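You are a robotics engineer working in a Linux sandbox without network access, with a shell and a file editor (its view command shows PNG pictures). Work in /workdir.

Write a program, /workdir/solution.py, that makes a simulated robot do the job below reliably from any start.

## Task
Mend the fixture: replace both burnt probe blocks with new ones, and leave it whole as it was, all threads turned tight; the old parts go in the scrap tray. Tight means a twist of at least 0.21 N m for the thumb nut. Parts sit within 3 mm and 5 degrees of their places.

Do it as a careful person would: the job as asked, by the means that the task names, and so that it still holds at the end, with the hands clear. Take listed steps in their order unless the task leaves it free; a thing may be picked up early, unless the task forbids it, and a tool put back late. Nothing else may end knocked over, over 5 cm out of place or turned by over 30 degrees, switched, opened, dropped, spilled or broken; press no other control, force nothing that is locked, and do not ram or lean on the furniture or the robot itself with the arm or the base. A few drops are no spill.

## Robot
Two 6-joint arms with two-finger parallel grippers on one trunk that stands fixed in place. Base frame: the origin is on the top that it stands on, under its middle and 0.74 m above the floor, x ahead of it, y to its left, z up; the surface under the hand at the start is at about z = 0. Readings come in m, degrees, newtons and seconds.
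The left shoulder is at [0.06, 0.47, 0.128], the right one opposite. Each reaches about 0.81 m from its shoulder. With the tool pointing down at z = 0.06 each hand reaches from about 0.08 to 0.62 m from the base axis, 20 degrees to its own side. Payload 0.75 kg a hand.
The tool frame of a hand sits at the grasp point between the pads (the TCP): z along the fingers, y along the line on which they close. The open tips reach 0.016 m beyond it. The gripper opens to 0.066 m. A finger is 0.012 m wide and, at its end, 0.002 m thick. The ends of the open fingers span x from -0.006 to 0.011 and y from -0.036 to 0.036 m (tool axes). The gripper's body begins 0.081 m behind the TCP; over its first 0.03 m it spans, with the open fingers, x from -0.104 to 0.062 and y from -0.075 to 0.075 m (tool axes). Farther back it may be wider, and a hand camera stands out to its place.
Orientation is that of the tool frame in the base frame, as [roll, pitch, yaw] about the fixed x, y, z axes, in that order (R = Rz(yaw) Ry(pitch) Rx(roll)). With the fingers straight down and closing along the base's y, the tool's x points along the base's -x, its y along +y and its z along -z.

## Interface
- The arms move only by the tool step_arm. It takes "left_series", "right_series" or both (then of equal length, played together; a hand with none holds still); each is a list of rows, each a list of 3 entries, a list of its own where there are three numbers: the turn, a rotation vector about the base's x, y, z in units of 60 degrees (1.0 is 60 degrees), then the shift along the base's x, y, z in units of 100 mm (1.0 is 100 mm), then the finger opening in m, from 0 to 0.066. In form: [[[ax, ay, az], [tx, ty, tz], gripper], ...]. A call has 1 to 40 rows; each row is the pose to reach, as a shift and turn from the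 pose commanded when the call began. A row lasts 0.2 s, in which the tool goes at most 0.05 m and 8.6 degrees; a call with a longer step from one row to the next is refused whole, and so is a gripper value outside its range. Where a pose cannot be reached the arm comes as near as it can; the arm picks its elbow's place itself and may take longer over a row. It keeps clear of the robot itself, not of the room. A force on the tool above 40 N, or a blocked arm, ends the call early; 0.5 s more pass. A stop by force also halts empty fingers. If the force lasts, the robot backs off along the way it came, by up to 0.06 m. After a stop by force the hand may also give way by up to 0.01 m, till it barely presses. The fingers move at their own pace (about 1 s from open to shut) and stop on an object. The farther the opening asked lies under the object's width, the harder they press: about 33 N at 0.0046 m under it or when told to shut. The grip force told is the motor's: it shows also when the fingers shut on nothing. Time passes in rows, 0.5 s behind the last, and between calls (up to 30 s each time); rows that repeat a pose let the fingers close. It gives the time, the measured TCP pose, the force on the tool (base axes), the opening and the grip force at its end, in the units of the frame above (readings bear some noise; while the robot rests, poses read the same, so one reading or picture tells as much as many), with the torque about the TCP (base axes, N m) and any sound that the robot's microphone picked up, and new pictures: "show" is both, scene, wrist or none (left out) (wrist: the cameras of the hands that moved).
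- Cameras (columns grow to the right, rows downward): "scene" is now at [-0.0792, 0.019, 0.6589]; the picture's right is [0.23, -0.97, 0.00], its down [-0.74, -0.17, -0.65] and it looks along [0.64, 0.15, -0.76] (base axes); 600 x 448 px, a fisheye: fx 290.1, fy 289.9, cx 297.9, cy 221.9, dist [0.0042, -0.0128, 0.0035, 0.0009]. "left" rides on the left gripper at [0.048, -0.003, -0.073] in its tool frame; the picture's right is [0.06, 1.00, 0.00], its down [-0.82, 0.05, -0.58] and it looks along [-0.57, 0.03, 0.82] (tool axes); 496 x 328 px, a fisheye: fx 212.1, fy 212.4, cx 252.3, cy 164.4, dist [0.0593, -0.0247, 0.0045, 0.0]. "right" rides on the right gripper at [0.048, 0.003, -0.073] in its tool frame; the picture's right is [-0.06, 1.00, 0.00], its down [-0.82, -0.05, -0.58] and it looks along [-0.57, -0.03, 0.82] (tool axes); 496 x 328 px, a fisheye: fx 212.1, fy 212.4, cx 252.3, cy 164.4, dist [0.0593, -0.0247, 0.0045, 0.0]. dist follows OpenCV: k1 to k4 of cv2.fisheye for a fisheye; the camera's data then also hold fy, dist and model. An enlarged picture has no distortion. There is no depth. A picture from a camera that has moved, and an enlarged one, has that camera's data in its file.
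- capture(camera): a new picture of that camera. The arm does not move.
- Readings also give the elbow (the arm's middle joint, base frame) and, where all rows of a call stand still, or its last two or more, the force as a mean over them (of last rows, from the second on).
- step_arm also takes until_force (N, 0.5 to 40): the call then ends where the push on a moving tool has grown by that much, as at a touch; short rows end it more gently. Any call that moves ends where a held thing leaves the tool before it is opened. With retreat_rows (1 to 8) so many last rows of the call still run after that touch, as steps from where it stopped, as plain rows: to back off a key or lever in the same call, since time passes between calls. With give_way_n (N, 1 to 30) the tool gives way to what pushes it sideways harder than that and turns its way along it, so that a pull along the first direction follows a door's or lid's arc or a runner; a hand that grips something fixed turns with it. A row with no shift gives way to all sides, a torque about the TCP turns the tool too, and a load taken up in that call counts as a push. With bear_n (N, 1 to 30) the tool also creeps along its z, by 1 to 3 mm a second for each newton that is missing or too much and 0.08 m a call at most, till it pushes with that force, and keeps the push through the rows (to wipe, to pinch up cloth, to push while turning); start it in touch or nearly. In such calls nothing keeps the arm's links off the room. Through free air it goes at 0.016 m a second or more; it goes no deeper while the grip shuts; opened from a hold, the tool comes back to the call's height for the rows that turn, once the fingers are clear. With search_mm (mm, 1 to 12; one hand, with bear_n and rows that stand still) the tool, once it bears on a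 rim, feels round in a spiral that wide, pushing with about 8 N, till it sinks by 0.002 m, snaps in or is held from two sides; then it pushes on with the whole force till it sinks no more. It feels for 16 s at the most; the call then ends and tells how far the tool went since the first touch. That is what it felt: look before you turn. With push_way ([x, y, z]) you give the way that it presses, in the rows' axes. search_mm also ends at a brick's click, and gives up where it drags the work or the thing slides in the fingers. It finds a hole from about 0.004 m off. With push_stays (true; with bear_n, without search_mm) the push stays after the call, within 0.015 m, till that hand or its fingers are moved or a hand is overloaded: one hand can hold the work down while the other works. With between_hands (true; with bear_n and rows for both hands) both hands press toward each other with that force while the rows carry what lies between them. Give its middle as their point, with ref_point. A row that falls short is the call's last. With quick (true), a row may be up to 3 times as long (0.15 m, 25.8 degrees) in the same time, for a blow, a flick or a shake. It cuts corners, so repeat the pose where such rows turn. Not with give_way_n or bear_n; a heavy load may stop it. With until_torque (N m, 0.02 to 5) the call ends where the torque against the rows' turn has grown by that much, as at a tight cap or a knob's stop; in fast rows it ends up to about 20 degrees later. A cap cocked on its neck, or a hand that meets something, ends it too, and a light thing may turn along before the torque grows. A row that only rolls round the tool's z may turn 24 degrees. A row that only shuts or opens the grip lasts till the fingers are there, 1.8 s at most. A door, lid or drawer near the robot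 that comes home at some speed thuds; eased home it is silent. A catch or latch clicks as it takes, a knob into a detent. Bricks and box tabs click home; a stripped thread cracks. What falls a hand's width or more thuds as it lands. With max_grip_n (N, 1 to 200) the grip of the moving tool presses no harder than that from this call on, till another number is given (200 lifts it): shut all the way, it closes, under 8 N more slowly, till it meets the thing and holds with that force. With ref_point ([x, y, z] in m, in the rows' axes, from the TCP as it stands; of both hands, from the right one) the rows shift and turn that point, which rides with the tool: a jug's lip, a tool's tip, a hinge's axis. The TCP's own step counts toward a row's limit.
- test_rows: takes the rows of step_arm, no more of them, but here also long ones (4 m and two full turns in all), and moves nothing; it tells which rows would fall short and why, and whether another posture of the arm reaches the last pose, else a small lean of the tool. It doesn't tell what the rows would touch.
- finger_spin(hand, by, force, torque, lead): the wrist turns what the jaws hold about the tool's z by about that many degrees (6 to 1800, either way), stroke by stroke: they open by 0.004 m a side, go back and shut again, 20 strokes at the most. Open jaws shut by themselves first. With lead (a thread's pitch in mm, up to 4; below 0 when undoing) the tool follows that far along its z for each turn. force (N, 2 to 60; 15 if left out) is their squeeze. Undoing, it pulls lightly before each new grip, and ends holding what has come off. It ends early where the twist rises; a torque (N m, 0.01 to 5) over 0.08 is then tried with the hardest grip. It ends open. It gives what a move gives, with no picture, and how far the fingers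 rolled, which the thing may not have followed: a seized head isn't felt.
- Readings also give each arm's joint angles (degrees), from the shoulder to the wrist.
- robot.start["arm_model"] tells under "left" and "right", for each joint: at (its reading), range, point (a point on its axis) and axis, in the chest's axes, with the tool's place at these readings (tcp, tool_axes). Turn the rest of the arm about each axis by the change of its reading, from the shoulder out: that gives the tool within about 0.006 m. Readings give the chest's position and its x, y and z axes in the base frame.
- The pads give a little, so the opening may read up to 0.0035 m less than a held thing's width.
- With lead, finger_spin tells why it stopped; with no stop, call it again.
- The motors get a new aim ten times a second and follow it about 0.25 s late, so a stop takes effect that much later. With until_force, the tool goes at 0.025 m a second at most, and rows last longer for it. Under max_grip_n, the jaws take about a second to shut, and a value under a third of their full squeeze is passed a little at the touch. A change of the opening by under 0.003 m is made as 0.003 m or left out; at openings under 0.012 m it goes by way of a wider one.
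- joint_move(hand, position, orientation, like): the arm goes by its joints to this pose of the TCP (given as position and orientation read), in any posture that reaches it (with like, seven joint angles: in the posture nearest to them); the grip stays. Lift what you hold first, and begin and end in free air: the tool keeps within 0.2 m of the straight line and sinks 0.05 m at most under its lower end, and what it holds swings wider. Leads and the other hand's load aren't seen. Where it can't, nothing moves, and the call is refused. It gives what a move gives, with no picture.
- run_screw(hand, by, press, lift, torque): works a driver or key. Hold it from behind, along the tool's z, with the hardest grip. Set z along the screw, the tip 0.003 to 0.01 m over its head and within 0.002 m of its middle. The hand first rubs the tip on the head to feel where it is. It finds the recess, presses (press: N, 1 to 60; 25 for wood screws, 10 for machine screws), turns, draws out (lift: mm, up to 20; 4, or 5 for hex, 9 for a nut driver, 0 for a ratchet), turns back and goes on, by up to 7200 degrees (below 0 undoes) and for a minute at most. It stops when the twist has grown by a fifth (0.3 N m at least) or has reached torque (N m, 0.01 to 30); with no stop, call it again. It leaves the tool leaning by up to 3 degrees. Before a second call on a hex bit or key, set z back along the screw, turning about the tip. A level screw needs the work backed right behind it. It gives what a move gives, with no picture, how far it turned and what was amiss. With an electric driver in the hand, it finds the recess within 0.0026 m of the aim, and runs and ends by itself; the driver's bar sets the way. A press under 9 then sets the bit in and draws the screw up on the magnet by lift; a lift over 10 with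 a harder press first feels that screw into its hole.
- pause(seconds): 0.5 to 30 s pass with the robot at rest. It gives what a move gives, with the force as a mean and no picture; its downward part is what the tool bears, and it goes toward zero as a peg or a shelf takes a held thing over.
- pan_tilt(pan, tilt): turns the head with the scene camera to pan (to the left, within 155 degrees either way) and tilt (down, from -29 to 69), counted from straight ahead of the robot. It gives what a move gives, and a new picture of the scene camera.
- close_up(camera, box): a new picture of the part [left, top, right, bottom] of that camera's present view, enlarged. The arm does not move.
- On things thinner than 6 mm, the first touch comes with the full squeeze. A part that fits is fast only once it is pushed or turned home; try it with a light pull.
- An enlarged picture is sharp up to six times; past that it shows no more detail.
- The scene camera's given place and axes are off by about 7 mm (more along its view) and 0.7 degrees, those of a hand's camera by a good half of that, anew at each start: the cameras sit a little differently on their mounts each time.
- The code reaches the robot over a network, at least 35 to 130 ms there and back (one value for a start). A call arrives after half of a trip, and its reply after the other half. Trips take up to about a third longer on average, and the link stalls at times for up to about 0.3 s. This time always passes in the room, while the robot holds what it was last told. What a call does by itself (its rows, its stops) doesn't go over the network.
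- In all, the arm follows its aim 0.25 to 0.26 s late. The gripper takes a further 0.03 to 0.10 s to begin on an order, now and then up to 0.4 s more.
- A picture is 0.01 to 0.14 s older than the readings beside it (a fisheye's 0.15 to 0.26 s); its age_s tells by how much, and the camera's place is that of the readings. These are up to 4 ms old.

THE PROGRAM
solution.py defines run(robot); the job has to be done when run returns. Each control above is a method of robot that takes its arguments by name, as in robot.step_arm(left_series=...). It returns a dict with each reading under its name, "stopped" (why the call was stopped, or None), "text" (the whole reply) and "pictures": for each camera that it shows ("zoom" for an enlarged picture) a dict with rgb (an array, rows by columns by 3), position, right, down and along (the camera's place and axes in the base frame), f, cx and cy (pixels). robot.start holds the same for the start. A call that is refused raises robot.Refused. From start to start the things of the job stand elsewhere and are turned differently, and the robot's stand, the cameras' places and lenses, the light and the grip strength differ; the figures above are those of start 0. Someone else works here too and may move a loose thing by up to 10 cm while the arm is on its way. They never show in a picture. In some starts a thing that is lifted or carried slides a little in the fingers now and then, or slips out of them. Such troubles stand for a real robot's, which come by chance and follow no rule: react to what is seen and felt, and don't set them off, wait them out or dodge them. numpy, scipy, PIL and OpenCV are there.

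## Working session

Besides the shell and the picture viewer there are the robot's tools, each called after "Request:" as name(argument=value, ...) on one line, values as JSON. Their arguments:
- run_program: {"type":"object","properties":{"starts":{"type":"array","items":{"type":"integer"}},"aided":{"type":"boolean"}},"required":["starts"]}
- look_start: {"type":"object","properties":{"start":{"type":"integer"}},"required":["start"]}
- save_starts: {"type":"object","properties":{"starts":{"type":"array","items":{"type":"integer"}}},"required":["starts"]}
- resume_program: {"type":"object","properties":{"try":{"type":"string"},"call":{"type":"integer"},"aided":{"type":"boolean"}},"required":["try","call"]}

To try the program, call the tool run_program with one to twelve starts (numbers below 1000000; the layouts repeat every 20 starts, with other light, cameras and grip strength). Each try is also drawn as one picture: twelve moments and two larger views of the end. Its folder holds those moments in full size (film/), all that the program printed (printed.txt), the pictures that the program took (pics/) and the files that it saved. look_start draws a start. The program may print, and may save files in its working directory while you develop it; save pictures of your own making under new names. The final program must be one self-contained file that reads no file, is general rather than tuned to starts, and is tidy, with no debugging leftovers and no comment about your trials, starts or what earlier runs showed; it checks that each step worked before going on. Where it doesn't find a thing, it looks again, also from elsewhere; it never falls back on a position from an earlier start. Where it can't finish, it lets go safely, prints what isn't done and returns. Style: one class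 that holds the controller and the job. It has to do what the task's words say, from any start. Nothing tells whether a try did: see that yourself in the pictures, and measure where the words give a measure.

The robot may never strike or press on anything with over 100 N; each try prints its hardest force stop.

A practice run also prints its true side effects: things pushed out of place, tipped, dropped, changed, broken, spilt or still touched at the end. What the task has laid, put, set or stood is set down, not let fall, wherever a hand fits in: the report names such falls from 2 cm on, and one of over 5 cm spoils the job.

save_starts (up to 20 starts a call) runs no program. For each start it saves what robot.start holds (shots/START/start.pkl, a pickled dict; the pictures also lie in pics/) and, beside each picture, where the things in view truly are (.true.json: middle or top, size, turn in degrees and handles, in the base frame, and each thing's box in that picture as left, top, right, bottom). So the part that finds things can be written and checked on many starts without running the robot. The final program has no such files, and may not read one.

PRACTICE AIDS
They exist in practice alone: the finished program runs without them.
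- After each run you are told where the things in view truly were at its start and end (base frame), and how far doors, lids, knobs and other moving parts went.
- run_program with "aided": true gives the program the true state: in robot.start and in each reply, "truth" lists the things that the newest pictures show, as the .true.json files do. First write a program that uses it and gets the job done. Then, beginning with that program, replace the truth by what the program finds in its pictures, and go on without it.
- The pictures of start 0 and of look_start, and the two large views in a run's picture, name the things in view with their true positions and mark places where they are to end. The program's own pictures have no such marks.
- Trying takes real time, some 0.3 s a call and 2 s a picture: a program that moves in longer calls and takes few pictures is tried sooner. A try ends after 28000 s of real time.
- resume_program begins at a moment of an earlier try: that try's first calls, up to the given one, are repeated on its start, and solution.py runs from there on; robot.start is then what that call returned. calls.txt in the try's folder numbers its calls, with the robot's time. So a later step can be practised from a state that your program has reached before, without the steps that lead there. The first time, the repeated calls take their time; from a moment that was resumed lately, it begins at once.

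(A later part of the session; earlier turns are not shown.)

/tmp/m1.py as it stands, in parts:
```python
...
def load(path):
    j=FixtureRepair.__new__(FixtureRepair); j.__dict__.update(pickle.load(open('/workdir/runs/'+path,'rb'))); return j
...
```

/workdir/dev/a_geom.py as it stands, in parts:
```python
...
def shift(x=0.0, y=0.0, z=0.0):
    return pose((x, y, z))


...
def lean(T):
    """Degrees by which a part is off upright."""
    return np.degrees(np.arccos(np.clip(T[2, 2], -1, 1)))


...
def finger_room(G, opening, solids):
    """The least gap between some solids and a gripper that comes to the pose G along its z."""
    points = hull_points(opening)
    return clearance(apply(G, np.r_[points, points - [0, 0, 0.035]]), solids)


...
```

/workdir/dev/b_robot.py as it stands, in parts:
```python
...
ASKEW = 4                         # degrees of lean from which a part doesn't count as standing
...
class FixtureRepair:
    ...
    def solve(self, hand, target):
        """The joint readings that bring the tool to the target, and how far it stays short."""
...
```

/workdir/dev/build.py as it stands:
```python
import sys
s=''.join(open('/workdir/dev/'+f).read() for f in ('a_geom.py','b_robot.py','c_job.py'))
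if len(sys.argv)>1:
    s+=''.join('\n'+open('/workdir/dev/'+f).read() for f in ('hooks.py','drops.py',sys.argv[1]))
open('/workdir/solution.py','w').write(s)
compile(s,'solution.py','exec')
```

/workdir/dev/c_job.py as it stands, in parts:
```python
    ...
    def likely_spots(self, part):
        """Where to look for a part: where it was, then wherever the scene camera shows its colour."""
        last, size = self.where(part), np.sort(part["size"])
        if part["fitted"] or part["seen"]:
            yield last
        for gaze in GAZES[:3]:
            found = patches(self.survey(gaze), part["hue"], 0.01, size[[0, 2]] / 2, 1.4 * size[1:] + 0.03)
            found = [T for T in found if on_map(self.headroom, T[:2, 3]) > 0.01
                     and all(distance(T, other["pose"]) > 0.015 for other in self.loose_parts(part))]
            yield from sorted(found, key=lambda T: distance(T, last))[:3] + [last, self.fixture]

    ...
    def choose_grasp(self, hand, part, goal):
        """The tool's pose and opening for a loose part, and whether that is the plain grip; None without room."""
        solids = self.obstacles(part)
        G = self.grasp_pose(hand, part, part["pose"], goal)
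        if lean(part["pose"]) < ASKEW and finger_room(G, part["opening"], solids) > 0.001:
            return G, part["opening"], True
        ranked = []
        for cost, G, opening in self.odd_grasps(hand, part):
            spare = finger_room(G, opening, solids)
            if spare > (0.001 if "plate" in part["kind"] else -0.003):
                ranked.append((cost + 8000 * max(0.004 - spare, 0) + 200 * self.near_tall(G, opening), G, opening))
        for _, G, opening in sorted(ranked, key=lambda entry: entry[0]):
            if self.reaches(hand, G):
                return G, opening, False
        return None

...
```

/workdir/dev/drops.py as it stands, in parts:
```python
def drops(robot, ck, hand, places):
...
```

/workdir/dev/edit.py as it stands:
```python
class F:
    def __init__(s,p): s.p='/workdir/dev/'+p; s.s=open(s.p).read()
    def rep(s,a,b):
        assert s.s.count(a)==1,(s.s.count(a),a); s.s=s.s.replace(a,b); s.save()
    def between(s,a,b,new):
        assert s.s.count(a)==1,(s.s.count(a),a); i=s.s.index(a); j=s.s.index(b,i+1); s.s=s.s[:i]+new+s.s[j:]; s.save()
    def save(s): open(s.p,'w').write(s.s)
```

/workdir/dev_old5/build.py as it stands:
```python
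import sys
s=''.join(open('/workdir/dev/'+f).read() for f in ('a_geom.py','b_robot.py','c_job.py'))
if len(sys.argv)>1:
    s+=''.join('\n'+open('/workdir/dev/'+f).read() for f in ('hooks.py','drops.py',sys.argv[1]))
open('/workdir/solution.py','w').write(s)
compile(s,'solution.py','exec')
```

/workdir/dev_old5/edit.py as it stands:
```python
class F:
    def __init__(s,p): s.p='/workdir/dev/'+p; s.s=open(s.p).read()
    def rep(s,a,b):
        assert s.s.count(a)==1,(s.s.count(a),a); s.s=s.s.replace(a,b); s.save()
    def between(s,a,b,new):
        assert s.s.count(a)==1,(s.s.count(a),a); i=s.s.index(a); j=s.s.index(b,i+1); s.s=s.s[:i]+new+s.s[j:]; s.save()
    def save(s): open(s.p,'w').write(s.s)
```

```bash
cd /workdir; grep -v "settle\|sight_fixture" runs/037_start51/log.txt | cut -c1-170 | head -90
```

```text
   [257] step_arm: heard: thud
== [257] t=603.1 DROP 0
Trouble: dropped.
== [261] t=606.4 free_hands [] -> 
   [269] fit#1 sight_loose share 0.98 d [ 0.01  0.03  0.    0.32 -0.18  0.26] [ 321. -141.   -0.] lean 0 merit 0.68
   [269] fit#2 sight_loose share 0.99 d [ 0.02  0.02 -0.04  0.03 -0.02 -0.08] [ 321. -141.    1.] lean 2 merit 0.70
   [269] search_view block True [ 320.87 -141.17    0.55] lean 0 heading 9
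== [269] t=618.6 look_for ['block'] -> 
   [277] fit#3 sight_loose share 1.00 d [ 0.3   0.77 -0.37  0.42  0.03 -0.21] [ 321. -144.    0.] lean 0 merit 0.65
   [277] search_view block True [ 321.05 -144.37    0.19] lean 0 heading 9
   [277] choose_grasp [ 320.48 -140.71   25.69] pitch 0 heading 99 roll 0 need 0 (0.05, True)
   [283] fit#4 sight_loose share 0.97 d [ 0.27 -0.31  0.25  0.48  0.12  0.02] [ 321. -144.    0.] lean 0 merit 0.70
== [287] t=657.2 pick_up ['right', 'block'] -> True
== [291] t=663.9 DROP 1
Trouble: dropped.
== [295] t=667.0 free_hands [] -> 
   [303] fit#5 sight_loose share 0.81 d [-0.03 -0.05  0.16  0.14  0.14 -0.3 ] [ 160. -224.    3.] lean 0 merit 0.36
   [303] fit#6 sight_loose share 1.00 d [ 0.49  0.89 -0.02  0.1   0.02 -0.16] [ 159. -223.    3.] lean 5 merit 0.45
   [303] search_view block True [ 159.09 -222.98    2.78] lean 0 heading 29
== [303] t=678.9 look_for ['block'] -> 
   [310] fit#7 sight_loose share 1.00 d [-0.5   0.39  1.1   0.33  0.04 -0.55] [ 162. -225.    4.] lean 0 merit 0.59
   [310] search_view block True [ 162.46 -224.88    3.87] lean 0 heading 29
   [310] choose_grasp [ 160.68 -221.64   29.37] pitch 0 heading 119 roll 0 need 0 (0.05, True)
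   [316] fit#8 sight_loose share 0.99 d [-0.34  0.63  0.55  0.39 -0.04 -0.17] [ 163. -224.    4.] lean 0 merit 0.68
== [319] t=711.9 pick_up ['right', 'block'] -> True
== [322] t=716.5 DROP 2
Trouble: dropped.
== [326] t=719.5 free_hands [] -> 
   [333] fit#9 sight_loose share 1.00 d [ 0.    0.    0.11  0.08 -0.01  0.11] [  83. -291.    3.] lean 0 merit 0.52
   [333] fit#10 sight_loose share 1.00 d [ 0.01 -0.01  0.1   0.   -0.    0.  ] [  83. -291.    3.] lean 0 merit 0.53
   [333] search_view block True [  83.28 -291.38    2.88] lean 0 heading 35
== [333] t=730.5 look_for ['block'] -> 
   [341] fit#11 sight_loose share 1.00 d [ 0.36  1.09 -1.9   0.35  0.12 -0.18] [  85. -291.    1.] lean 0 merit 0.62
   [341] search_view block True [  84.95 -291.27    0.98] lean 0 heading 35
   [341] choose_grasp [  82.83 -288.24   26.48] pitch 0 heading 125 roll 0 need 0 (0.05, True)
   [345] fit#12 sight_loose share 0.99 d [ 0.19  0.01 -0.22  0.28  0.01 -0.18] [  85. -290.    1.] lean 0 merit 0.75
Trouble: the hand doesn't get to its aim.
== [357] t=784.6 free_hands [] -> 
   [359] fit#13 sight_loose share 1.00 d [ 0.47  0.03  1.47 -0.05  0.12 -0.44] [  84. -291.    2.] lean 0 merit 0.55
   [359] search_view block True [  84.32 -290.98    2.45] lean 0 heading 34
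== [359] t=786.6 look_for ['block'] -> 
   [367] fit#14 sight_loose share 1.00 d [-0.33  1.14 -1.85  0.37  0.13  0.38] [  84. -291.    1.] lean 0 merit 0.61
   [367] search_view block True [  84.4  -291.23    0.6 ] lean 0 heading 35
   [367] choose_grasp [  82.29 -288.19   26.1 ] pitch 0 heading 125 roll 0 need 0 (0.05, True)
   [371] fit#15 sight_loose share 1.00 d [ 0.06  0.26  0.03  0.3   0.06 -0.01] [  85. -290.    1.] lean 0 merit 0.75
Trouble: the hand doesn't get to its aim.
== [383] t=839.6 free_hands [] -> 
   [385] fit#16 sight_loose share 1.00 d [-0.81 -0.01  2.05 -0.05  0.08 -0.04] [  84. -292.    3.] lean 0 merit 0.48
   [385] search_view block True [  83.74 -291.71    2.65] lean 0 heading 35
== [385] t=841.6 look_for ['block'] -> 
   [392] fit#17 sight_loose share 1.00 d [ 0.06  0.31 -1.46  0.34  0.12  0.11] [  85. -291.    1.] lean 0 merit 0.63
   [392] search_view block True [  84.61 -291.41    1.19] lean 0 heading 35
   [392] choose_grasp [  82.5  -288.38   26.69] pitch 0 heading 125 roll 0 need 0 (0.05, True)
   [396] fit#18 sight_loose share 1.00 d [-0.13  0.49 -0.49  0.23 -0.03 -0.25] [  85. -290.    1.] lean 0 merit 0.75
Trouble: the hand doesn't get to its aim.
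```

View /workdir/runs/037_start51/film.png

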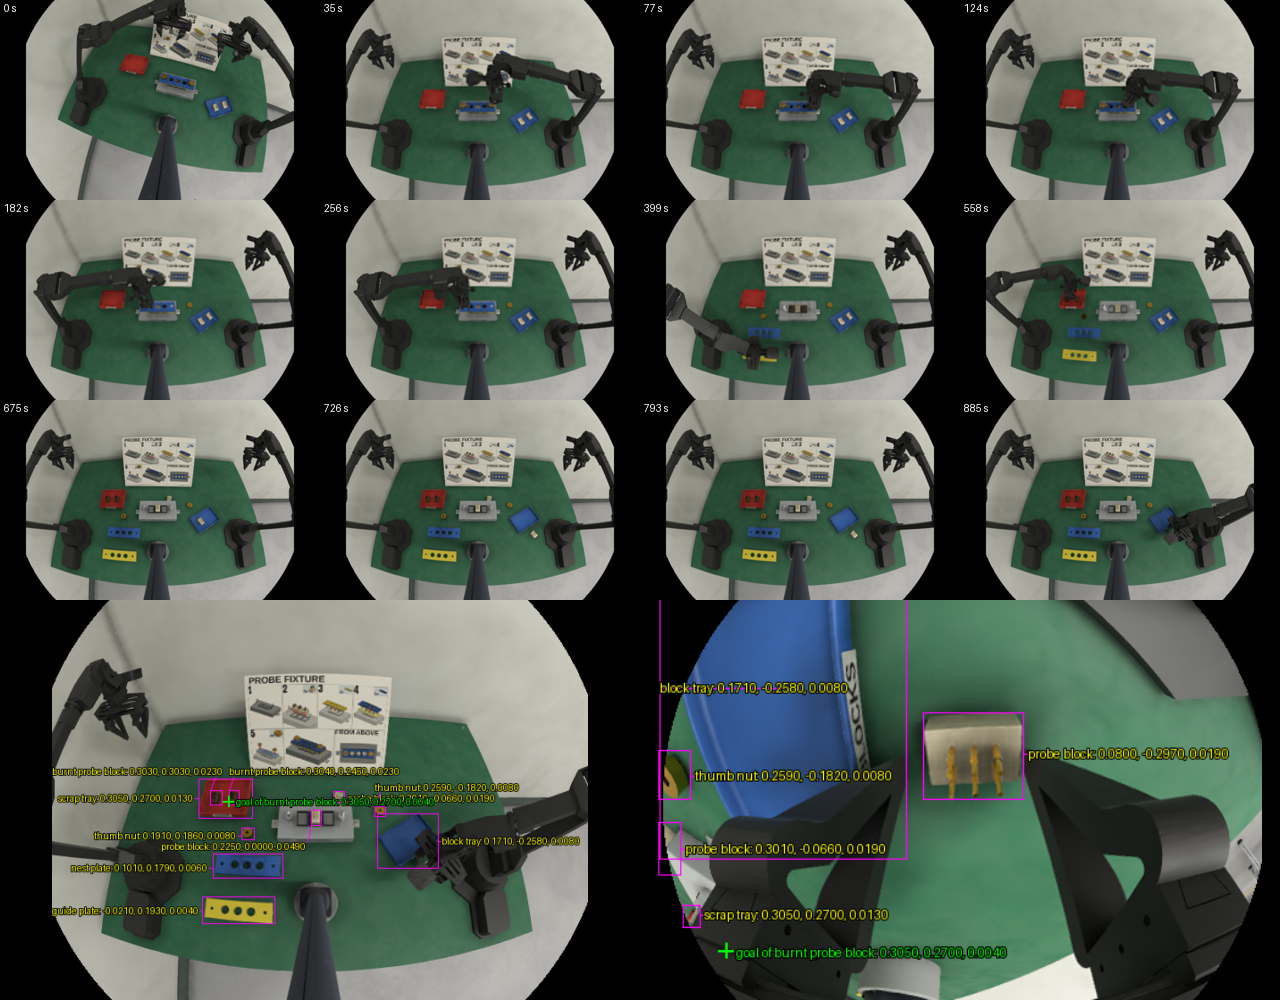

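```bash
cd /workdir; cat /tmp/lg.py; python3 /tmp/lg.py 037_start51 253 right 341 353; python3 - <<'EOF'
import pickle
L=pickle.load(open('/workdir/runs/037_start51/log.pkl','rb'))
print(L[346-254][2]['text'])
s=pickle.load(open('/workdir/shots/11/start.pkl','rb'))
print(s['arm_model']['right'])
EOF
```

```text
import pickle,sys,numpy as np
np.set_printoptions(precision=1,suppress=True,linewidth=200)
L=pickle.load(open(f'/workdir/runs/{sys.argv[1]}/log.pkl','rb')); base=int(sys.argv[2]); h=sys.argv[3]
for n in range(int(sys.argv[4]),int(sys.argv[5])+1):
    c,k,r=L[n-base-1]
    if h+'_series' in k or c=='pause':
        rows=k.get(h+'_series',[[[0]*3,[0]*3,0]])
        print(n,c[:5],len(rows),'last',(np.array(rows[-1][0])*60),(np.array(rows[-1][1])*100),rows[-1][2],'p',np.array(r[h+'_position'])*1000,'j6',r[h+'_joint angles'][-1],'w',r[h+'_grip_width'],'F',r[h+'_wrist_force'],'Tz',r[h+'_wrist_torque'][2],(r['stopped'] or '')[:60])
342 step_ 6 last [0. 0. 0.] [ 0.   0.  17.9] 0.05 p [  79.5 -298.6  123. ] j6 -39.9 w 0.0498 F [0.1, 1.2, -2.8] Tz 0.02 
343 step_ 4 last [ 0.1 -0.1 -0.2] [  1.6  -1.  -67.3] 0.05 p [  81.7 -296.3   62.2] j6 -40.3 w 0.0498 F [0.5, 0.3, 2.7] Tz -0.01 
344 step_ 19 last [-0.   0.  -0.1] [  0.2  -0.4 -16.2] 0.05 p [  81.6 -299.8   42.8] j6 -40.1 w 0.0498 F [0.5, 2.0, -2.0] Tz 0.02 
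346 step_ 21 last [ 0.6 -0.1  0.1] [ -0.5   6.5 -16.9] 0.05 p [  80.9 -293.5   26.1] j6 -39.4 w 0.0498 F [-0.2, -0.7, 0.4] Tz -0.03 
347 step_ 17 last [-0.1  0.1 -0.2] [ 0.3 -0.1 -0.4] 0.05 p [  81.2 -293.3   26. ] j6 -39.7 w 0.0498 F [0.0, -1.4, -1.0] Tz 0.04 
348 step_ 17 last [-0.  0. -0.] [-0.1 -0.2 -0. ] 0.05 p [  81.  -293.7   25.9] j6 -39.5 w 0.0498 F [-0.5, -0.1, -0.2] Tz 0.0 
349 step_ 17 last [ 0.1  0.  -0. ] [0.1 0.7 0.2] 0.05 p [  81.2 -292.2   26.7] j6 -39.5 w 0.0498 F [-0.5, 1.5, -1.1] Tz 0.03 
350 step_ 17 last [-0.2  0.1 -0. ] [-0.  -0.4 -0.1] 0.05 p [  81.5 -292.5   26.4] j6 -39.7 w 0.0498 F [-0.8, -0.3, -0.4] Tz -0.02 
351 step_ 17 last [-0.1  0.  -0. ] [-0.2 -0.6 -0.5] 0.05 p [  81.1 -293.4   25.8] j6 -39.4 w 0.0498 F [0.4, 0.4, -0.7] Tz -0.02 
time_s: 756.7
left_position: [0.3188, 0.4385, 0.2954]
left_orientation: [-171.4, 1.3, 176.4]
left_wrist_force: [0.5, -0.4, -1.0]
left_wrist_torque: [0.02, -0.02, 0.0]
left_grip_width: 0.0638
left_finger_force: 0.1
left_joint angles: [0.3, -18.3, 0.0, 96.5, 8.8, 100.9, -1.7]
left_elbow: [0.023, 0.4699, 0.4319]
right_position: [0.0809, -0.2935, 0.0261]
right_orientation: [-179.9, -0.3, -56.8]
right_wrist_force: [-0.2, -0.7, 0.4]
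right_wrist_torque: [-0.03, -0.01, -0.03]
right_grip_width: 0.0498
right_finger_force: 0.1
right_joint angles: [83.6, -18.8, 0.0, 151.9, -0.4, 47.1, -39.4]
right_elbow: [0.0558, -0.5101, 0.4311]
right joints allow a turn about the tool's z of: [210.0, -130.0]
chest position: [0.0001, -0.0, 0.1281]
chest axes: [[1.0, 0.0, 0.0], [0.0, 1.0, 0.0], [0.0, 0.0, 1.0]]
head pan, tilt: [-0.1, 58.1]
{'at': [39.51, 2.51, 0.0, 83.86, -0.02, 94.51, 39.25], 'range': [[-175.0, 175.0], [-104.0, 70.0], [0.0, 0.0], [2.0, 178.0], [-175.0, 175.0], [-105.0, 126.0], [-175.0, 175.0]], 'point': [[0.06, -0.47, -0.048], [0.06, -0.47, 0.0], [0.06, -0.47, 0.0], [0.116, -0.4238, 0.2971], [0.27, -0.2968, 0.3098], [0.347, -0.2333, 0.3162], [0.3458, -0.2344, 0.2114]], 'axis': [[0.0, 0.0, 1.0], [-0.6362, 0.7715, 0.0], [0.0, 0.0, 0.0], [-0.6362, 0.7715, 0.0], [0.7699, 0.635, 0.0634], [-0.6362, 0.7715, -0.0003], [-0.0115, -0.0099, -0.9999]], 'slides': [False, False, False, False, False, False, False], 'tcp': [0.3448, -0.2353, 0.1165], 'tool_axes': [[-0.9999, -0.0038, 0.0107], [-0.0039, 0.9999, -0.0099], [-0.0107, -0.0099, -0.9999]]}
```

```bash
cd /workdir/dev; python3 - <<'EOF'
from edit import F
f=F('c_job.py')
f.rep('''        if lean(part["pose"]) < ASKEW and finger_room(G, part["opening"], solids) > 0.001:
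            return G, part["opening"], True
''','''        if lean(part["pose"]) < ASKEW and finger_room(G, part["opening"], solids) > 0.001:
            if self.solve(hand, shift(z=-0.003) @ G)[1] < 0.0005:
                return G, part["opening"], True
''')
f.rep('''        if part["fitted"] or part["seen"]:
            yield last
''','''        yield last
''')
EOF
cat > x17.py <<'EOF'
def run(robot):
    drops(robot,'036_start51/ck/286.pkl','right',[(.04,-.05,.1,0,0),(-0.025,-.225,.1,20,0),(.0,-.034,.1,25,0),(.055,-.03,.1,-15,0),(.0,-.07,.11,0,0),(-0.15,-.305,.06,0,0),(0.01,0.0,.11,0,0),(-.035,-0.03,.1,0,0)])
EOF
python3 build.py x17.py
```

```text
(no output)
```

Request:
resume_program(try="036_start51", call=286)

```text
start 51: the program ran to its end; ended at 1203 s after 229 calls; force stops 0; side effects: none; picture: runs/038_start51/film.png
truly, at the start (base frame, m): probe block middle [0.156, -0.232, 0.023], turned -61.0 degrees; probe block middle [0.225, 0.0, 0.049], turned -90.0 degrees; probe block middle [0.185, -0.284, 0.023], turned -61.0 degrees; guide plate middle [0.225, 0.0, 0.053], turned -90.0 degrees; nest plate middle [0.225, 0.0, 0.063], turned -90.0 degrees; thumb nut middle [0.225, 0.07, 0.075], turned -90.0 degrees; thumb nut middle [0.225, -0.07, 0.075], turned -90.0 degrees; burnt probe block middle [0.225, 0.034, 0.049], turned -90.0 degrees; burnt probe block middle [0.225, -0.034, 0.049], turned -90.0 degrees; scrap tray inside top [0.305, 0.27, 0.004], turned -90.0 degrees; leaflet middle [0.498, -0.006, 0.133], turned -91.0 degrees; block tray middle [0.171, -0.258, 0.008], turned -61.0 degrees; scrap tray middle [0.305, 0.27, 0.013], turned -90.0 degrees
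truly, at the end (base frame, m): probe block middle [0.375, -0.14, 0.018], turned -33.0 degrees; probe block middle [0.225, 0.0, 0.049], turned -90.0 degrees; probe block middle [0.225, 0.034, 0.049], turned -90.0 degrees; guide plate middle [-0.021, 0.193, 0.004], turned -90.0 degrees; nest plate middle [0.101, 0.179, 0.006], turned -90.0 degrees; thumb nut middle [0.191, 0.186, 0.008], turned -135.0 degrees; thumb nut middle [0.259, -0.182, 0.008], turned -132.0 degrees; burnt probe block middle [0.304, 0.245, 0.023], turned -89.0 degrees; burnt probe block middle [0.303, 0.303, 0.023], turned -90.0 degrees; scrap tray inside top [0.305, 0.27, 0.004], turned -90.0 degrees; block tray middle [0.171, -0.258, 0.008], turned -61.0 degrees; leaflet middle [0.498, -0.006, 0.133], turned -91.0 degrees; scrap tray middle [0.305, 0.27, 0.013], turned -90.0 degrees
   found [270.57 -46.51  28.92] lean 0 head -4
drop 0 [289] recovered after 21 calls 46s
   found [ 101.   -255.73   15.81] lean 90 head 44
   found [  54.09 -185.51   19.29] lean 90 head 0
drop 1 [313] recovered after 84 calls 200s
   found [227.78 -37.07  38.2 ] lean 23 head -151
drop 2 [401] recovered after 43 calls 93s
   found [281.4  -40.67  30.06] lean 0 head -24
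drop 3 [448] recovered after 20 calls 35s
   found [ 225.17 -100.36   20.92] lean 105 head 89
   found [215.14 -29.87  85.94] lean 111 head 49
   found [218.63 -19.13  90.81] lean 32 head -92
Traceback (most recent call last):
  File "solution.py", line 1794, in drops
    hand=j.attempt(step,part,tries=4)
  File "solution.py", line 1600, in attempt
    raise Trouble(f"a step failed {tries} times")
<run_path>.Trouble: a step failed 4 times
```

```bash
cd /workdir; grep -v "settle\|sight_fixture" runs/038_start51/log.txt | cut -c1-165 | sed -n '14,175p'
```

```text
   [302] fit#10 sight_loose share 0.57 d [ 0.28 -2.02  1.57 -0.1  -0.16  0.53] [270. -50.  30.] lean 0 merit 0.45
   [302] fit#11 sight_loose share 0.81 d [-0.3  -0.76  0.27 -0.26 -0.09 -5.8 ] [239.  -7.  75.] lean 0 merit 0.30
   [302] fit#12 sight_loose share 0.80 d [-0.21 -0.04  0.95  0.16 -0.07 -0.14] [239. -16.  84.] lean 102 merit 0.51
   [302] fit#13 sight_loose share 1.00 d [ 0.07 -0.97 -0.02  0.05  0.02  0.2 ] [270. -46.  32.] lean 0 merit 0.68
   [302] fit#14 sight_loose share 0.98 d [ 0.06 -0.99 -0.06 -0.04 -0.01  0.26] [270. -46.  31.] lean 3 merit 0.72
   [302] search_view block True [269.96 -45.54  31.06] lean 0 heading 177
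   [302] choose_grasp [270.17 -41.85  56.56] pitch 0 heading 87 roll 0 need 0 (0.05, True)
   [306] fit#15 sight_loose share 0.97 d [-0.08 -0.68  0.05 -0.01  0.06 -0.04] [270. -46.  31.] lean 0 merit 0.74
== [310] t=725.5 pick_up ['right', 'block'] -> True
   [313] step_arm: heard: thud
== [313] t=731.5 DROP 1
Trouble: dropped.
== [317] t=734.5 free_hands [] -> 
   [319] fit#16 sight_loose share 0.53 d [0.44 0.66 0.07 0.01 0.06 0.47] [215. -33.  75.] lean 0 merit 0.28
   [319] fit#17 sight_loose share 0.57 d [-0.03  1.   -0.84 -0.15 -0.09  1.03] [215. -34.  74.] lean 3 merit 0.33
   [319] fit#18 sight_loose share 0.72 d [-0.71  0.38 -2.1   0.04  0.01 -2.62] [  87. -261.  -19.] lean 0 merit 0.34
   [319] fit#19 sight_loose share 0.96 d [-0.09  0.02  0.02 -0.02 -0.    0.01] [ 101. -256.   16.] lean 90 merit 0.62
   [319] search_view block True [ 101.   -255.73   15.81] lean 90 heading 44
== [319] t=736.9 look_for ['block'] -> 
   [326] fit#20 sight_loose share 0.79 d [ 0.54 -0.1  -0.51 -0.41 -0.78 -0.06] [ 103. -256.   16.] lean 91 merit 0.57
   [326] fit#21 sight_loose share 0.64 d [-0.75  1.35 -2.5  -0.03  0.1  -0.1 ] [  92. -261.  -16.] lean 0 merit 0.26
   [326] fit#22 sight_loose share 0.80 d [-0.28  0.1   0.02  0.09 -0.04  0.09] [ 104. -257.   17.] lean 91 merit 0.59
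   [326] search_view block True [ 103.59 -256.55   17.01] lean 91 heading 44
   [326] choose_grasp [ 100.84 -259.2    26.13] pitch 9 heading 44 roll 0 need 100 (0.038, False)
   [330] fit#23 sight_loose share 0.98 d [ 0.31  0.2  -0.78  0.74  0.6   0.64] [ 104. -257.   17.] lean 91 merit 0.64
== [333] t=771.5 pick_up ['right', 'block'] -> False
   [333] choose_landing [  54. -180.] lean 66 tool pitch 34 heading 0
   [337] fit#24 sight_held share 0.86 d [-0.19 -0.32  0.55 -0.21  0.29  0.47]
   [337] sight_held tips in part [-5.98  0.32 10.45] pitch 99.7 heading 0.1
   [343] lower -1.8 lag 3.4
== [346] t=801.1 set_down ['right'] -> 
   [349] fit#25 sight_loose share 0.64 d [-0.87  0.14  0.31  2.29  0.16  0.22] [  53. -181.   17.] lean 90 merit 0.30
   [349] fit#26 sight_loose share 0.43 d [ 1.3   1.21  0.13 -0.08  0.05  5.69] [  35. -176.    5.] lean 0 merit 0.18
   [349] fit#27 sight_loose share 0.37 d [ 0.73 -0.3  -1.2   1.45 -0.14 -0.08] [  35. -169.    7.] lean 28 merit 0.18
   [349] fit#28 sight_loose share 0.23 d [-1.45 -0.24 -0.45 -0.03  0.03  0.78] [  28. -112.   89.] lean 0 merit 0.08
   [349] fit#29 sight_loose share 0.45 d [ 0.72  0.4  -0.46 -0.04  0.11 -0.05] [  24. -115.   97.] lean 91 merit 0.26
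   [349] fit#30 sight_loose share 0.00 d [-0.  0.  0.  0.  0.  0.] [-76. -81.  92.] lean 0 merit 0.00
   [349] fit#31 sight_loose share 0.00 d [ 0. -0.  0.  0.  0.  0.] [-76. -81.  92.] lean 0 merit 0.00
   [349] fit#32 sight_loose share 0.34 d [ 0.2   0.12 -0.06  0.03 -0.13  0.99] [  37. -132.  111.] lean 0 merit 0.11
   [349] fit#33 sight_loose share 0.41 d [-0.22  2.12  0.96 -0.13 -0.93 -0.48] [  37. -144.  123.] lean 91 merit 0.24
   [349] fit#34 sight_loose share 0.40 d [-0.65 -0.1  -0.09  0.13 -0.01  0.56] [  35. -181.    1.] lean 0 merit 0.20
   [349] fit#35 sight_loose share 0.55 d [0.56 1.3  0.04 0.54 0.3  0.56] [  42. -191.   29.] lean 98 merit 0.23
   [349] fit#36 sight_loose share 0.39 d [ 0.38  0.03 -0.7   0.02 -0.11  1.91] [  40. -134.  116.] lean 0 merit 0.12
   [349] fit#37 sight_loose share 0.35 d [-0.28 -0.11 -0.16 -0.32 -0.99  0.12] [  37. -144.  128.] lean 88 merit 0.20
   [349] fit#38 sight_loose share 0.39 d [ 0.86  0.46  0.88 -0.03 -0.05 -2.26] [125. -89. 108.] lean 0 merit 0.12
   [349] fit#39 sight_loose share 0.47 d [-0.64 -0.67  1.34  0.41 -1.58  1.53] [118. -89. 110.] lean 89 merit 0.28
   [349] fit#40 sight_loose share 0.00 d [0. 0. 0. 0. 0. 0.] [188. -97.  74.] lean 0 merit 0.00
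   [349] fit#41 sight_loose share 0.00 d [-0.  0.  0.  0.  0.  0.] [188. -97.  74.] lean 0 merit 0.00
   [349] search_view block False [  62.04 -178.73   18.04] lean 90 heading -1
Trouble: the block isn't where it was.
== [353] t=817.8 free_hands [] -> 
   [356] fit#42 sight_loose share 0.90 d [-0.48  0.12  0.27  0.51 -0.59  0.25] [  54. -182.   18.] lean 91 merit 0.29
   [356] fit#43 sight_loose share 0.54 d [ 0.45 -2.03  0.7   0.19 -0.07  3.44] [  36. -179.    9.] lean 0 merit 0.22
   [356] fit#44 sight_loose share 0.51 d [-0.41 -1.73 -0.69 -1.07  2.78 -4.45] [  34. -185.   21.] lean 126 merit 0.31
   [356] fit#45 sight_loose share 0.38 d [ 0.07  1.23  0.49  0.06 -0.06 -3.28] [  36. -182.    0.] lean 0 merit 0.16
   [356] fit#46 sight_loose share 0.68 d [-0.01 -0.12  0.91 -1.74 -0.78  0.86] [  54. -186.   19.] lean 90 merit 0.30
   [356] fit#47 sight_loose share 0.28 d [ 0.39 -0.2   0.07  0.01 -0.01 -0.69] [ 17. -95.  72.] lean 0 merit 0.09
   [356] fit#48 sight_loose share 0.34 d [-0.    0.43  0.04  0.81 -0.28  1.92] [  14. -109.   94.] lean 91 merit 0.18
   [356] fit#49 sight_loose share 0.36 d [ 1.16 -0.82 -0.34  0.05 -0.    2.66] [  36. -177.    5.] lean 0 merit 0.15
   [356] fit#50 sight_loose share 0.51 d [ 0.54 -0.32  0.28 -0.6  -1.85 -0.29] [  45. -202.   55.] lean 90 merit 0.23
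   [356] fit#51 sight_loose share 0.35 d [-0.3  -0.42 -1.01 -0.01  0.12  2.35] [133. -98. 121.] lean 0 merit 0.12
   [356] fit#52 sight_loose share 0.31 d [-0.11 -0.54 -1.07  0.13 -0.14 -1.4 ] [ 122. -103.  129.] lean 88 merit 0.17
   [356] fit#53 sight_loose share 0.20 d [-1.04  0.17 -0.32 -0.01  0.   -0.45] [ -86. -168.   71.] lean 0 merit 0.07
   [356] fit#54 sight_loose share 0.15 d [-0.    0.38  0.36 -0.02 -0.    0.1 ] [ -84. -167.   71.] lean 1 merit 0.05
   [356] fit#55 sight_loose share 0.12 d [-1.24  0.22 -0.57 -0.01 -0.02  0.09] [ -74. -174.   87.] lean 0 merit 0.04
   [356] fit#56 sight_loose share 0.12 d [-1.21  0.16 -0.61 -0.01 -0.03 -0.19] [ -74. -173.   87.] lean 0 merit 0.04
   [356] fit#57 sight_loose share 0.29 d [0.17 1.6  0.67 0.02 0.07 0.19] [  45. -143.  133.] lean 0 merit 0.10
   [356] fit#58 sight_loose share 0.34 d [-0.41 -0.14 -1.36 -0.74 -1.18 -0.38] [  40. -154.  145.] lean 114 merit 0.23
   [356] search_view block True [  54.09 -185.51   19.29] lean 90 heading 0
== [356] t=820.8 look_for ['block'] -> 
   [364] fit#59 sight_loose share 0.74 d [-0.68 -1.19  0.39 -1.87 -0.47  2.2 ] [  54. -184.   18.] lean 91 merit 0.38
   [364] fit#60 sight_loose share 0.44 d [-0.7  -2.2   0.7   0.18 -0.09  5.42] [  36. -177.    8.] lean 0 merit 0.20
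   [364] fit#61 sight_loose share 0.71 d [ 0.77 -0.68  0.27 -0.24 -1.91  1.24] [  36. -186.   24.] lean 90 merit 0.27
   [364] fit#62 sight_loose share 0.21 d [-0.42  0.33 -1.   -0.02  0.04  0.25] [  27. -119.   95.] lean 0 merit 0.07
   [364] fit#63 sight_loose share 0.47 d [ 0.83  0.22 -0.68 -0.4   0.54 -0.43] [  24. -125.  104.] lean 93 merit 0.29
   [364] fit#64 sight_loose share 0.56 d [-0.2  -0.21 -0.42 -0.18 -0.02 -0.51] [143. -34.  74.] lean 0 merit 0.15
   [364] fit#65 sight_loose share 0.36 d [-0.4   0.85  1.61 -0.76 -1.54  0.38] [138. -36.  79.] lean 88 merit 0.22
   [364] fit#66 sight_loose share 0.36 d [-0.01  0.61 -0.91 -0.06  0.13  0.24] [  36. -138.  116.] lean 0 merit 0.11
   [364] fit#67 sight_loose share 0.35 d [-0.32  1.37  0.67 -0.74 -0.82 -0.28] [  33. -149.  127.] lean 92 merit 0.21
   [364] fit#68 sight_loose share 0.50 d [-0.1  -0.18 -0.45  0.03  0.08  1.59] [123. -93. 106.] lean 0 merit 0.12
   [364] fit#69 sight_loose share 0.40 d [-0.07  0.4  -0.61 -0.35  2.56  0.47] [110. -95. 113.] lean 89 merit 0.23
   [364] fit#70 sight_loose share 0.00 d [ 0.  0.  0.  0.  0. -0.] [ -69. -107.  109.] lean 0 merit 0.00
   [364] fit#71 sight_loose share 0.00 d [0. 0. 0. 0. 0. 0.] [ -69. -107.  109.] lean 0 merit 0.00
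   [364] fit#72 sight_loose share 0.00 d [ 0.  0.  0.  0.  0. -0.] [ -70. -106.  108.] lean 0 merit 0.00
   [364] fit#73 sight_loose share 0.00 d [0. 0. 0. 0. 0. 0.] [ -70. -106.  108.] lean 0 merit 0.00
   [364] fit#74 sight_loose share 0.12 d [-0.06  0.2  -0.07 -0.03  0.    0.06] [ 129. -272.    0.] lean 0 merit 0.04
   [364] fit#75 sight_loose share 0.16 d [-0.1  -0.03  0.64 -1.79  0.1  -2.81] [ 123. -277.   23.] lean 105 merit 0.05
   [364] search_view block True [  53.76 -183.53   18.35] lean 91 heading 2
   [364] choose_grasp [  39.53 -185.66   27.36] pitch -50 heading 2 roll 11 need 41 (0.038, False)
   [370] fit#76 sight_loose share 0.97 d [-1.   -1.38 -0.67 -3.95  1.95 11.16] [  57. -182.   17.] lean 88 merit 0.72
== [374] t=878.2 pick_up ['right', 'block'] -> False
   [374] choose_landing [ 110. -136.] lean 7 tool pitch 34 heading -60
   [378] fit#77 sight_held share 0.98 d [-0.42 -0.25  0.34  0.1  -1.76  0.54]
   [378] sight_held tips in part [-3.34  0.24  5.12] pitch 42.4 heading 0.3
   [383] lower -0.5 lag 3.9
== [386] t=906.9 set_down ['right'] -> 
   [389] fit#78 sight_loose share 1.00 d [ 0.69  0.62 -0.24  0.02 -0.18 -0.21] [ 109. -137.   -0.] lean 0 merit 0.64
   [389] search_view block True [ 108.77 -136.81   -0.16] lean 0 heading -60
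   [389] choose_grasp [ 111.98 -134.98   25.34] pitch 0 heading 30 roll 0 need 0 (0.05, True)
   [394] fit#79 sight_loose share 1.00 d [ 0.07  0.09 -0.64  0.35 -0.25 -0.11] [ 110. -137.   -1.] lean 0 merit 0.77
== [397] t=932.0 pick_up ['right', 'block'] -> True
== [401] t=940.3 DROP 2
Trouble: dropped.
== [405] t=943.4 free_hands [] -> 
   [408] fit#82 sight_seated share 0.35 d [ 0.05 -0.04 -0.2   0.09  0.   -0.18]
   [408] sight_seated block False raised 0.0
   [408] fit#83 sight_loose share 0.51 d [-0.14  0.28 -0.67 -0.41  0.12  1.45] [217. -15.  74.] lean 0 merit 0.26
   [408] fit#84 sight_loose share 0.47 d [-0.39  0.28  0.61  1.39 -0.57  0.15] [223. -20.  79.] lean 90 merit 0.36
   [408] fit#85 sight_loose share 0.48 d [ 0.29  0.82  0.1  -0.09 -0.06  2.12] [229. -29.  32.] lean 0 merit 0.40
   [408] fit#86 sight_loose share 0.76 d [ 0.01 -0.14  0.14 -0.67  0.3   0.46] [228. -37.  38.] lean 23 merit 0.50
   [408] fit#87 sight_loose share 0.64 d [ 0.73  0.05  0.3  -0.02  0.04 -1.82] [233. -21.  22.] lean 0 merit 0.46
   [408] fit#88 sight_loose share 0.78 d [ 0.67  0.98  0.16 -0.93  0.56  0.42] [229. -33.  31.] lean 22 merit 0.54
   [408] fit#89 sight_loose share 0.45 d [-0.32  0.28 -0.31 -0.3   0.12  1.15] [218. -11.  68.] lean 0 merit 0.27
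   [408] fit#90 sight_loose share 0.59 d [ 0.55  0.91 -0.34  0.71  0.21  1.2 ] [219. -21.  75.] lean 88 merit 0.42
   [408] fit#91 sight_loose share 0.23 d [-0.59  1.2  -1.28 -0.06 -0.01  0.57] [ 334. -126.   65.] lean 0 merit 0.09
   [408] fit#92 sight_loose share 0.45 d [-0.25  0.21  0.62 -1.08  0.15  0.35] [ 314. -128.   92.] lean 50 merit 0.16
   [408] fit#93 sight_loose share 0.17 d [-0.04  1.   -1.06 -0.05 -0.02 -0.89] [ 320. -125.   79.] lean 0 merit 0.07
   [408] fit#94 sight_loose share 0.00 d [ 0.15  0.5   0.47 -0.15  0.19 -0.38] [ 322. -126.   93.] lean 89 merit 0.00
   [408] fit#95 sight_loose share 0.33 d [ 0.   -0.67  0.68  0.03  0.03  0.6 ] [ 315. -125.   93.] lean 0 merit 0.10
   [408] fit#96 sight_loose share 0.21 d [ 0.43 -0.31  0.48  0.01  0.01  0.6 ] [ 315. -125.   94.] lean 1 merit 0.07
   [408] fit#97 sight_loose share 0.00 d [ 0.  0.  0.  0.  0. -0.] [310. -76. 119.] lean 0 merit 0.00
   [408] fit#98 sight_loose share 0.00 d [0. 0. 0. 0. 0. 0.] [310. -76. 119.] lean 0 merit 0.00
   [408] search_view block True [227.78 -37.07  38.2 ] lean 23 heading -151
== [408] t=947.3 look_for ['block'] -> 
   [413] fit#99 sight_loose share 0.89 d [-0.85 -2.21 -0.05 -4.91  1.65  3.19] [227. -33.  37.] lean 18 merit 0.67
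   [413] search_view block True [227.44 -32.91  37.27] lean 18 heading -148
   [413] choose_grasp [230.   -24.86  62.79] pitch 0 heading 119 roll 14 need -12 (0.049999999999999996, False)
   [417] fit#100 sight_loose share 0.86 d [-0.09 -0.35  0.62 -1.08 -0.08 -0.87] [227. -34.  38.] lean 18 merit 0.66
== [420] t=983.8 pick_up ['right', 'block'] -> False
   [420] choose_landing [  54. -180.] lean 0 tool pitch -12 heading 90
   [425] fit#101 sight_held share 0.91 d [-0.2  -0.1   0.49  0.07  0.52  0.35]
   [425] sight_held tips in part [ 0.1   1.02 11.29] pitch -12.6 heading -89.6
   [431] lower -1.2 lag 3.5
== [434] t=1014.4 set_down ['right'] -> 
   [437] fit#102 sight_loose share 1.00 d [ 0.29 -0.37 -0.86 -0.04 -0.02  0.06] [  53. -182.   -1.] lean 0 merit 0.64
   [437] search_view block True [  52.65 -181.92   -0.86] lean 0 heading -180
   [437] choose_grasp [  52.65 -178.22   24.64] pitch 0 heading 90 roll 0 need 0 (0.05, True)
   [441] fit#103 sight_loose share 0.99 d [ 0.19 -0.34 -0.22 -0.26  0.11 -0.17] [  53. -181.   -1.] lean 0 merit 0.74
== [444] t=1033.1 pick_up ['right', 'block'] -> True
== [448] t=1041.2 DROP 3
Trouble: dropped.
== [452] t=1044.3 free_hands [] -> 
   [455] fit#106 sight_seated share 0.46 d [-0.   -0.21 -2.15  0.24 -0.    0.01]
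   [455] sight_seated block False raised 0.0
   [455] fit#107 sight_loose share 0.98 d [-0.05 -0.06 -0.19 -0.15  0.13  0.73] [281. -41.  30.] lean 0 merit 0.69
   [455] fit#108 sight_loose share 0.98 d [ 0.02  0.08 -0.14 -0.01  0.08  2.95] [281. -41.  30.] lean 1 merit 0.70
   [455] search_view block True [281.4  -40.67  30.06] lean 0 heading -24
== [455] t=1047.5 look_for ['block'] -> 
   [461] fit#109 sight_loose share 1.00 d [-0.3   0.19 -0.06  0.1  -0.01 -2.4 ] [282. -37.  30.] lean 0 merit 0.72
   [461] search_view block True [282.18 -37.38  29.99] lean 0 heading -23
   [461] choose_grasp [283.64 -33.99  55.49] pitch 0 heading 67 roll 0 need 0 (0.05, True)
   [465] fit#110 sight_loose share 1.00 d [-0.2   0.13  0.39  0.17 -0.12 -0.13] [283. -39.  30.] lean 0 merit 0.76
== [468] t=1076.5 pick_up ['right', 'block'] -> True
== [471] t=1081.4 DROP 4
Trouble: dropped.
== [475] t=1084.5 free_hands [] -> 
   [477] fit#113 sight_seated share 0.18 d [-0.17  0.08  0.46 -0.22 -0.06 -0.17]
   [477] sight_seated block False raised 0.0
   [477] fit#114 sight_loose share 0.58 d [ 0.36  0.52 -0.53 -0.3  -0.03  2.5 ] [217. -27.  87.] lean 0 merit 0.28
   [477] fit#115 sight_loose share 0.50 d [-0.05  0.28  0.99  1.33  0.16  0.95] [218. -39.  96.] lean 91 merit 0.34
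   [477] fit#116 sight_loose share 0.52 d [-0.65  0.72 -0.6  -0.03 -0.06  1.7 ] [219. -17.  73.] lean 0 merit 0.31
   [477] fit#117 sight_loose share 0.59 d [ 0.3   1.33  0.28  2.47 -0.4   2.3 ] [221. -27.  79.] lean 86 merit 0.44
```

View /workdir/runs/038_start51/film.png

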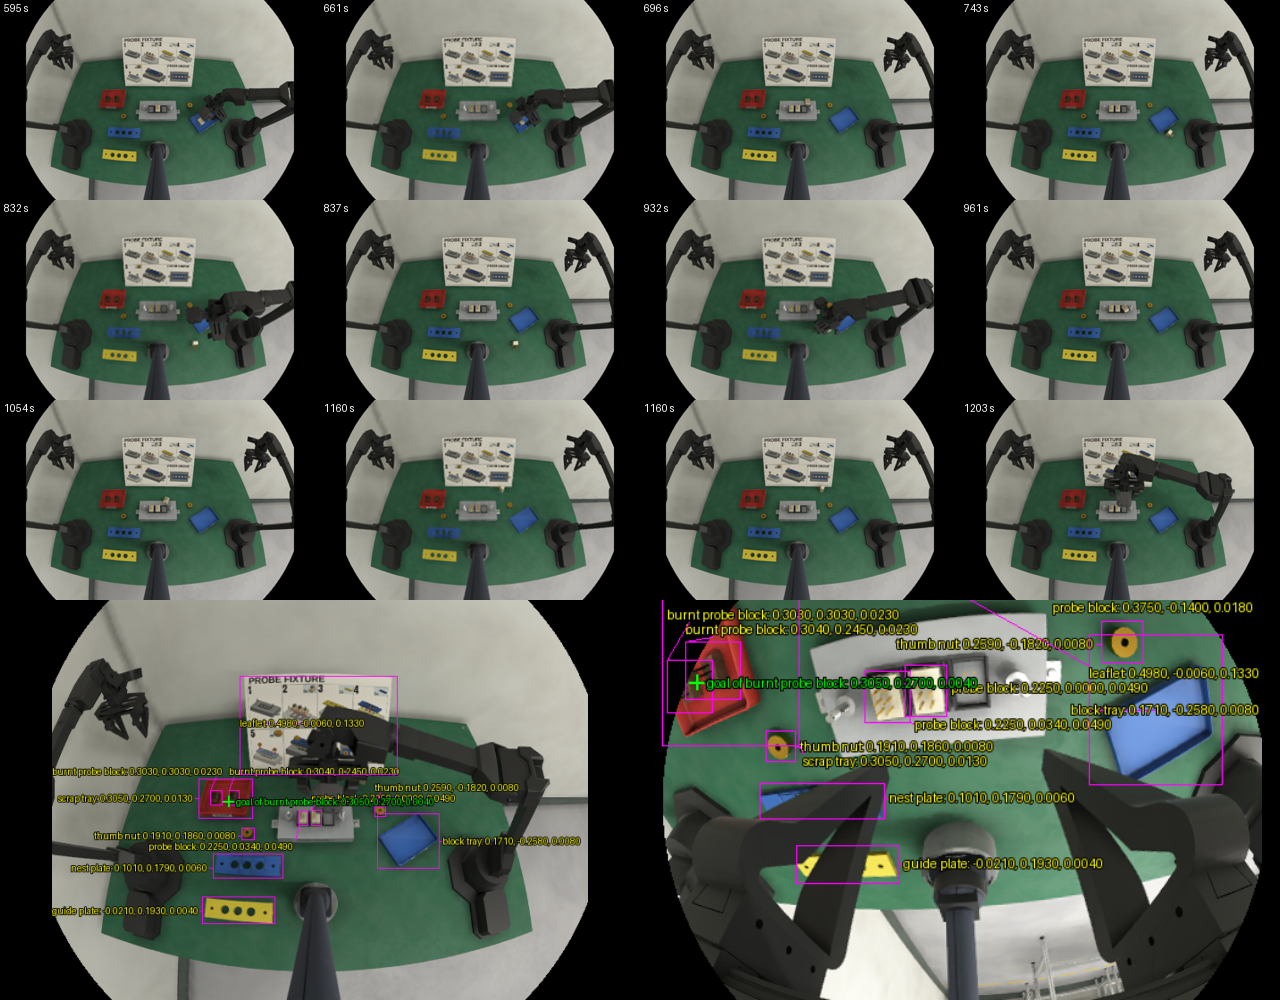

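```bash
cd /workdir; sed -n '/DROP 4/,$p' runs/038_start51/log.txt | grep -v "settle\|sight_fixture" | awk '!/sight_loose share 0\.[0-5]/' | cut -c1-150; ls runs/038_start51/views
```

```text
== [471] t=1081.4 DROP 4
Trouble: dropped.
== [475] t=1084.5 free_hands [] -> 
   [477] fit#113 sight_seated share 0.18 d [-0.17  0.08  0.46 -0.22 -0.06 -0.17]
   [477] sight_seated block False raised 0.0
   [477] fit#119 sight_loose share 0.67 d [-0.23 -0.97 -0.08  0.02 -0.01 -0.15] [187. -64.  -1.] lean 1 merit 0.16
   [477] fit#123 sight_loose share 0.88 d [-0.48  1.27 -0.05 -0.5   0.02  1.63] [ 225. -100.   21.] lean 105 merit 0.27
   [477] search_view block True [ 225.17 -100.36   20.92] lean 105 heading 89
== [477] t=1086.1 look_for ['block'] -> 
   [484] fit#130 sight_loose share 0.67 d [-0.07 -1.15 -0.68  0.55  1.54 -2.12] [242. -91.  21.] lean 103 merit 0.16
   [484] fit#134 sight_loose share 0.82 d [-0.27  0.84  0.59  0.14  0.51 -1.95] [234. -39.  36.] lean 69 merit 0.20
   [484] fit#138 sight_loose share 0.92 d [ 1.23  0.94  0.8  -0.82 -0.24  0.6 ] [233. -34.  26.] lean 69 merit 0.20
   [484] fit#144 sight_loose share 0.71 d [-0.37  0.09 -0.88  0.69  0.29  0.04] [235. -94.  18.] lean 92 merit 0.23
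   [484] search_view block True [234.88 -93.71  17.86] lean 92 heading 90
   [484] choose_grasp [ 237.2  -111.82   29.75] pitch -50 heading 90 roll 11 need 42 (0.038, False)
Trouble: the block isn't where it was.
== [495] t=1142.6 free_hands [] -> 
   [497] fit#150 sight_seated share 0.26 d [ 0.03  0.18  2.98 -0.69  0.03 -0.51]
   [497] sight_seated block False raised 0.0
   [497] fit#154 sight_loose share 0.63 d [ 0.13  0.26 -0.12  0.03 -0.04  0.7 ] [219. -33.  82.] lean 0 merit 0.25
   [497] fit#155 sight_loose share 0.72 d [-0.13  0.25 -0.52 -0.88  1.51  0.07] [215. -30.  86.] lean 111 merit 0.40
   [497] fit#156 sight_loose share 0.75 d [ 0.78 -1.35  1.35  0.03  0.12  4.75] [ 399. -181.   23.] lean 0 merit 0.39
   [497] fit#157 sight_loose share 0.77 d [-0.32  1.44  1.51 -0.48  0.74 -2.3 ] [ 391. -179.   32.] lean 89 merit 0.38
   [497] fit#167 sight_loose share 0.86 d [ 0.52  1.03 -0.81 -1.1  -0.22 -1.46] [ 229. -102.   21.] lean 111 merit 0.24
   [497] search_view block True [215.14 -29.87  85.94] lean 111 heading 49
== [497] t=1145.0 look_for ['block'] -> 
   [503] fit#181 sight_loose share 0.66 d [-0.02 -0.02  0.04 -0.05  0.02  0.07] [235. -65. 126.] lean 0 merit 0.26
   [503] fit#182 sight_loose share 0.66 d [-1.17 -0.09  0.53 -0.   -0.    0.11] [235. -65. 127.] lean 2 merit 0.27
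   [503] search_view block False [215.14 -29.87  85.94] lean 111 heading 49
Trouble: the block isn't where it was.
== [507] t=1177.7 free_hands [] -> 
   [509] fit#187 sight_seated share 0.21 d [ 0.08 -0.   -0.02 -0.06 -0.02  0.15]
   [509] sight_seated block False raised 0.0
   [509] fit#189 sight_loose share 0.64 d [ 0.13  1.13 -0.3   0.12 -0.09  0.63] [219. -21.  89.] lean 0 merit 0.29
   [509] fit#190 sight_loose share 0.70 d [ 0.01  0.06 -0.05  0.05 -0.17 -0.44] [219. -19.  91.] lean 32 merit 0.41
   [509] fit#191 sight_loose share 0.64 d [-0.33  0.95  0.39 -0.13  0.14  2.92] [220. -15.  79.] lean 0 merit 0.32
   [509] fit#198 sight_loose share 0.71 d [ 0.14  0.52 -0.05 -1.07 -0.03  1.21] [ 236. -105.   23.] lean 93 merit 0.23
   [509] search_view block True [218.63 -19.13  90.81] lean 32 heading -92
== [509] t=1180.7 look_for ['block'] -> 
   [515] fit#207 sight_loose share 0.67 d [ 0.32  0.71  0.25 -0.85 -0.08  0.54] [237. -21.  30.] lean 108 merit 0.35
   [515] search_view block False [218.63 -19.13  90.81] lean 32 heading -92
Trouble: the block isn't where it was.
296_block.pkl
302_block.pkl
319_block.pkl
326_block.pkl
349_block.pkl
356_block.pkl
364_block.pkl
389_block.pkl
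408_block.pkl
413_block.pkl
437_block.pkl
455_block.pkl
461_block.pkl
477_block.pkl
484_block.pkl
497_block.pkl
503_block.pkl
509_block.pkl
515_block.pkl
```

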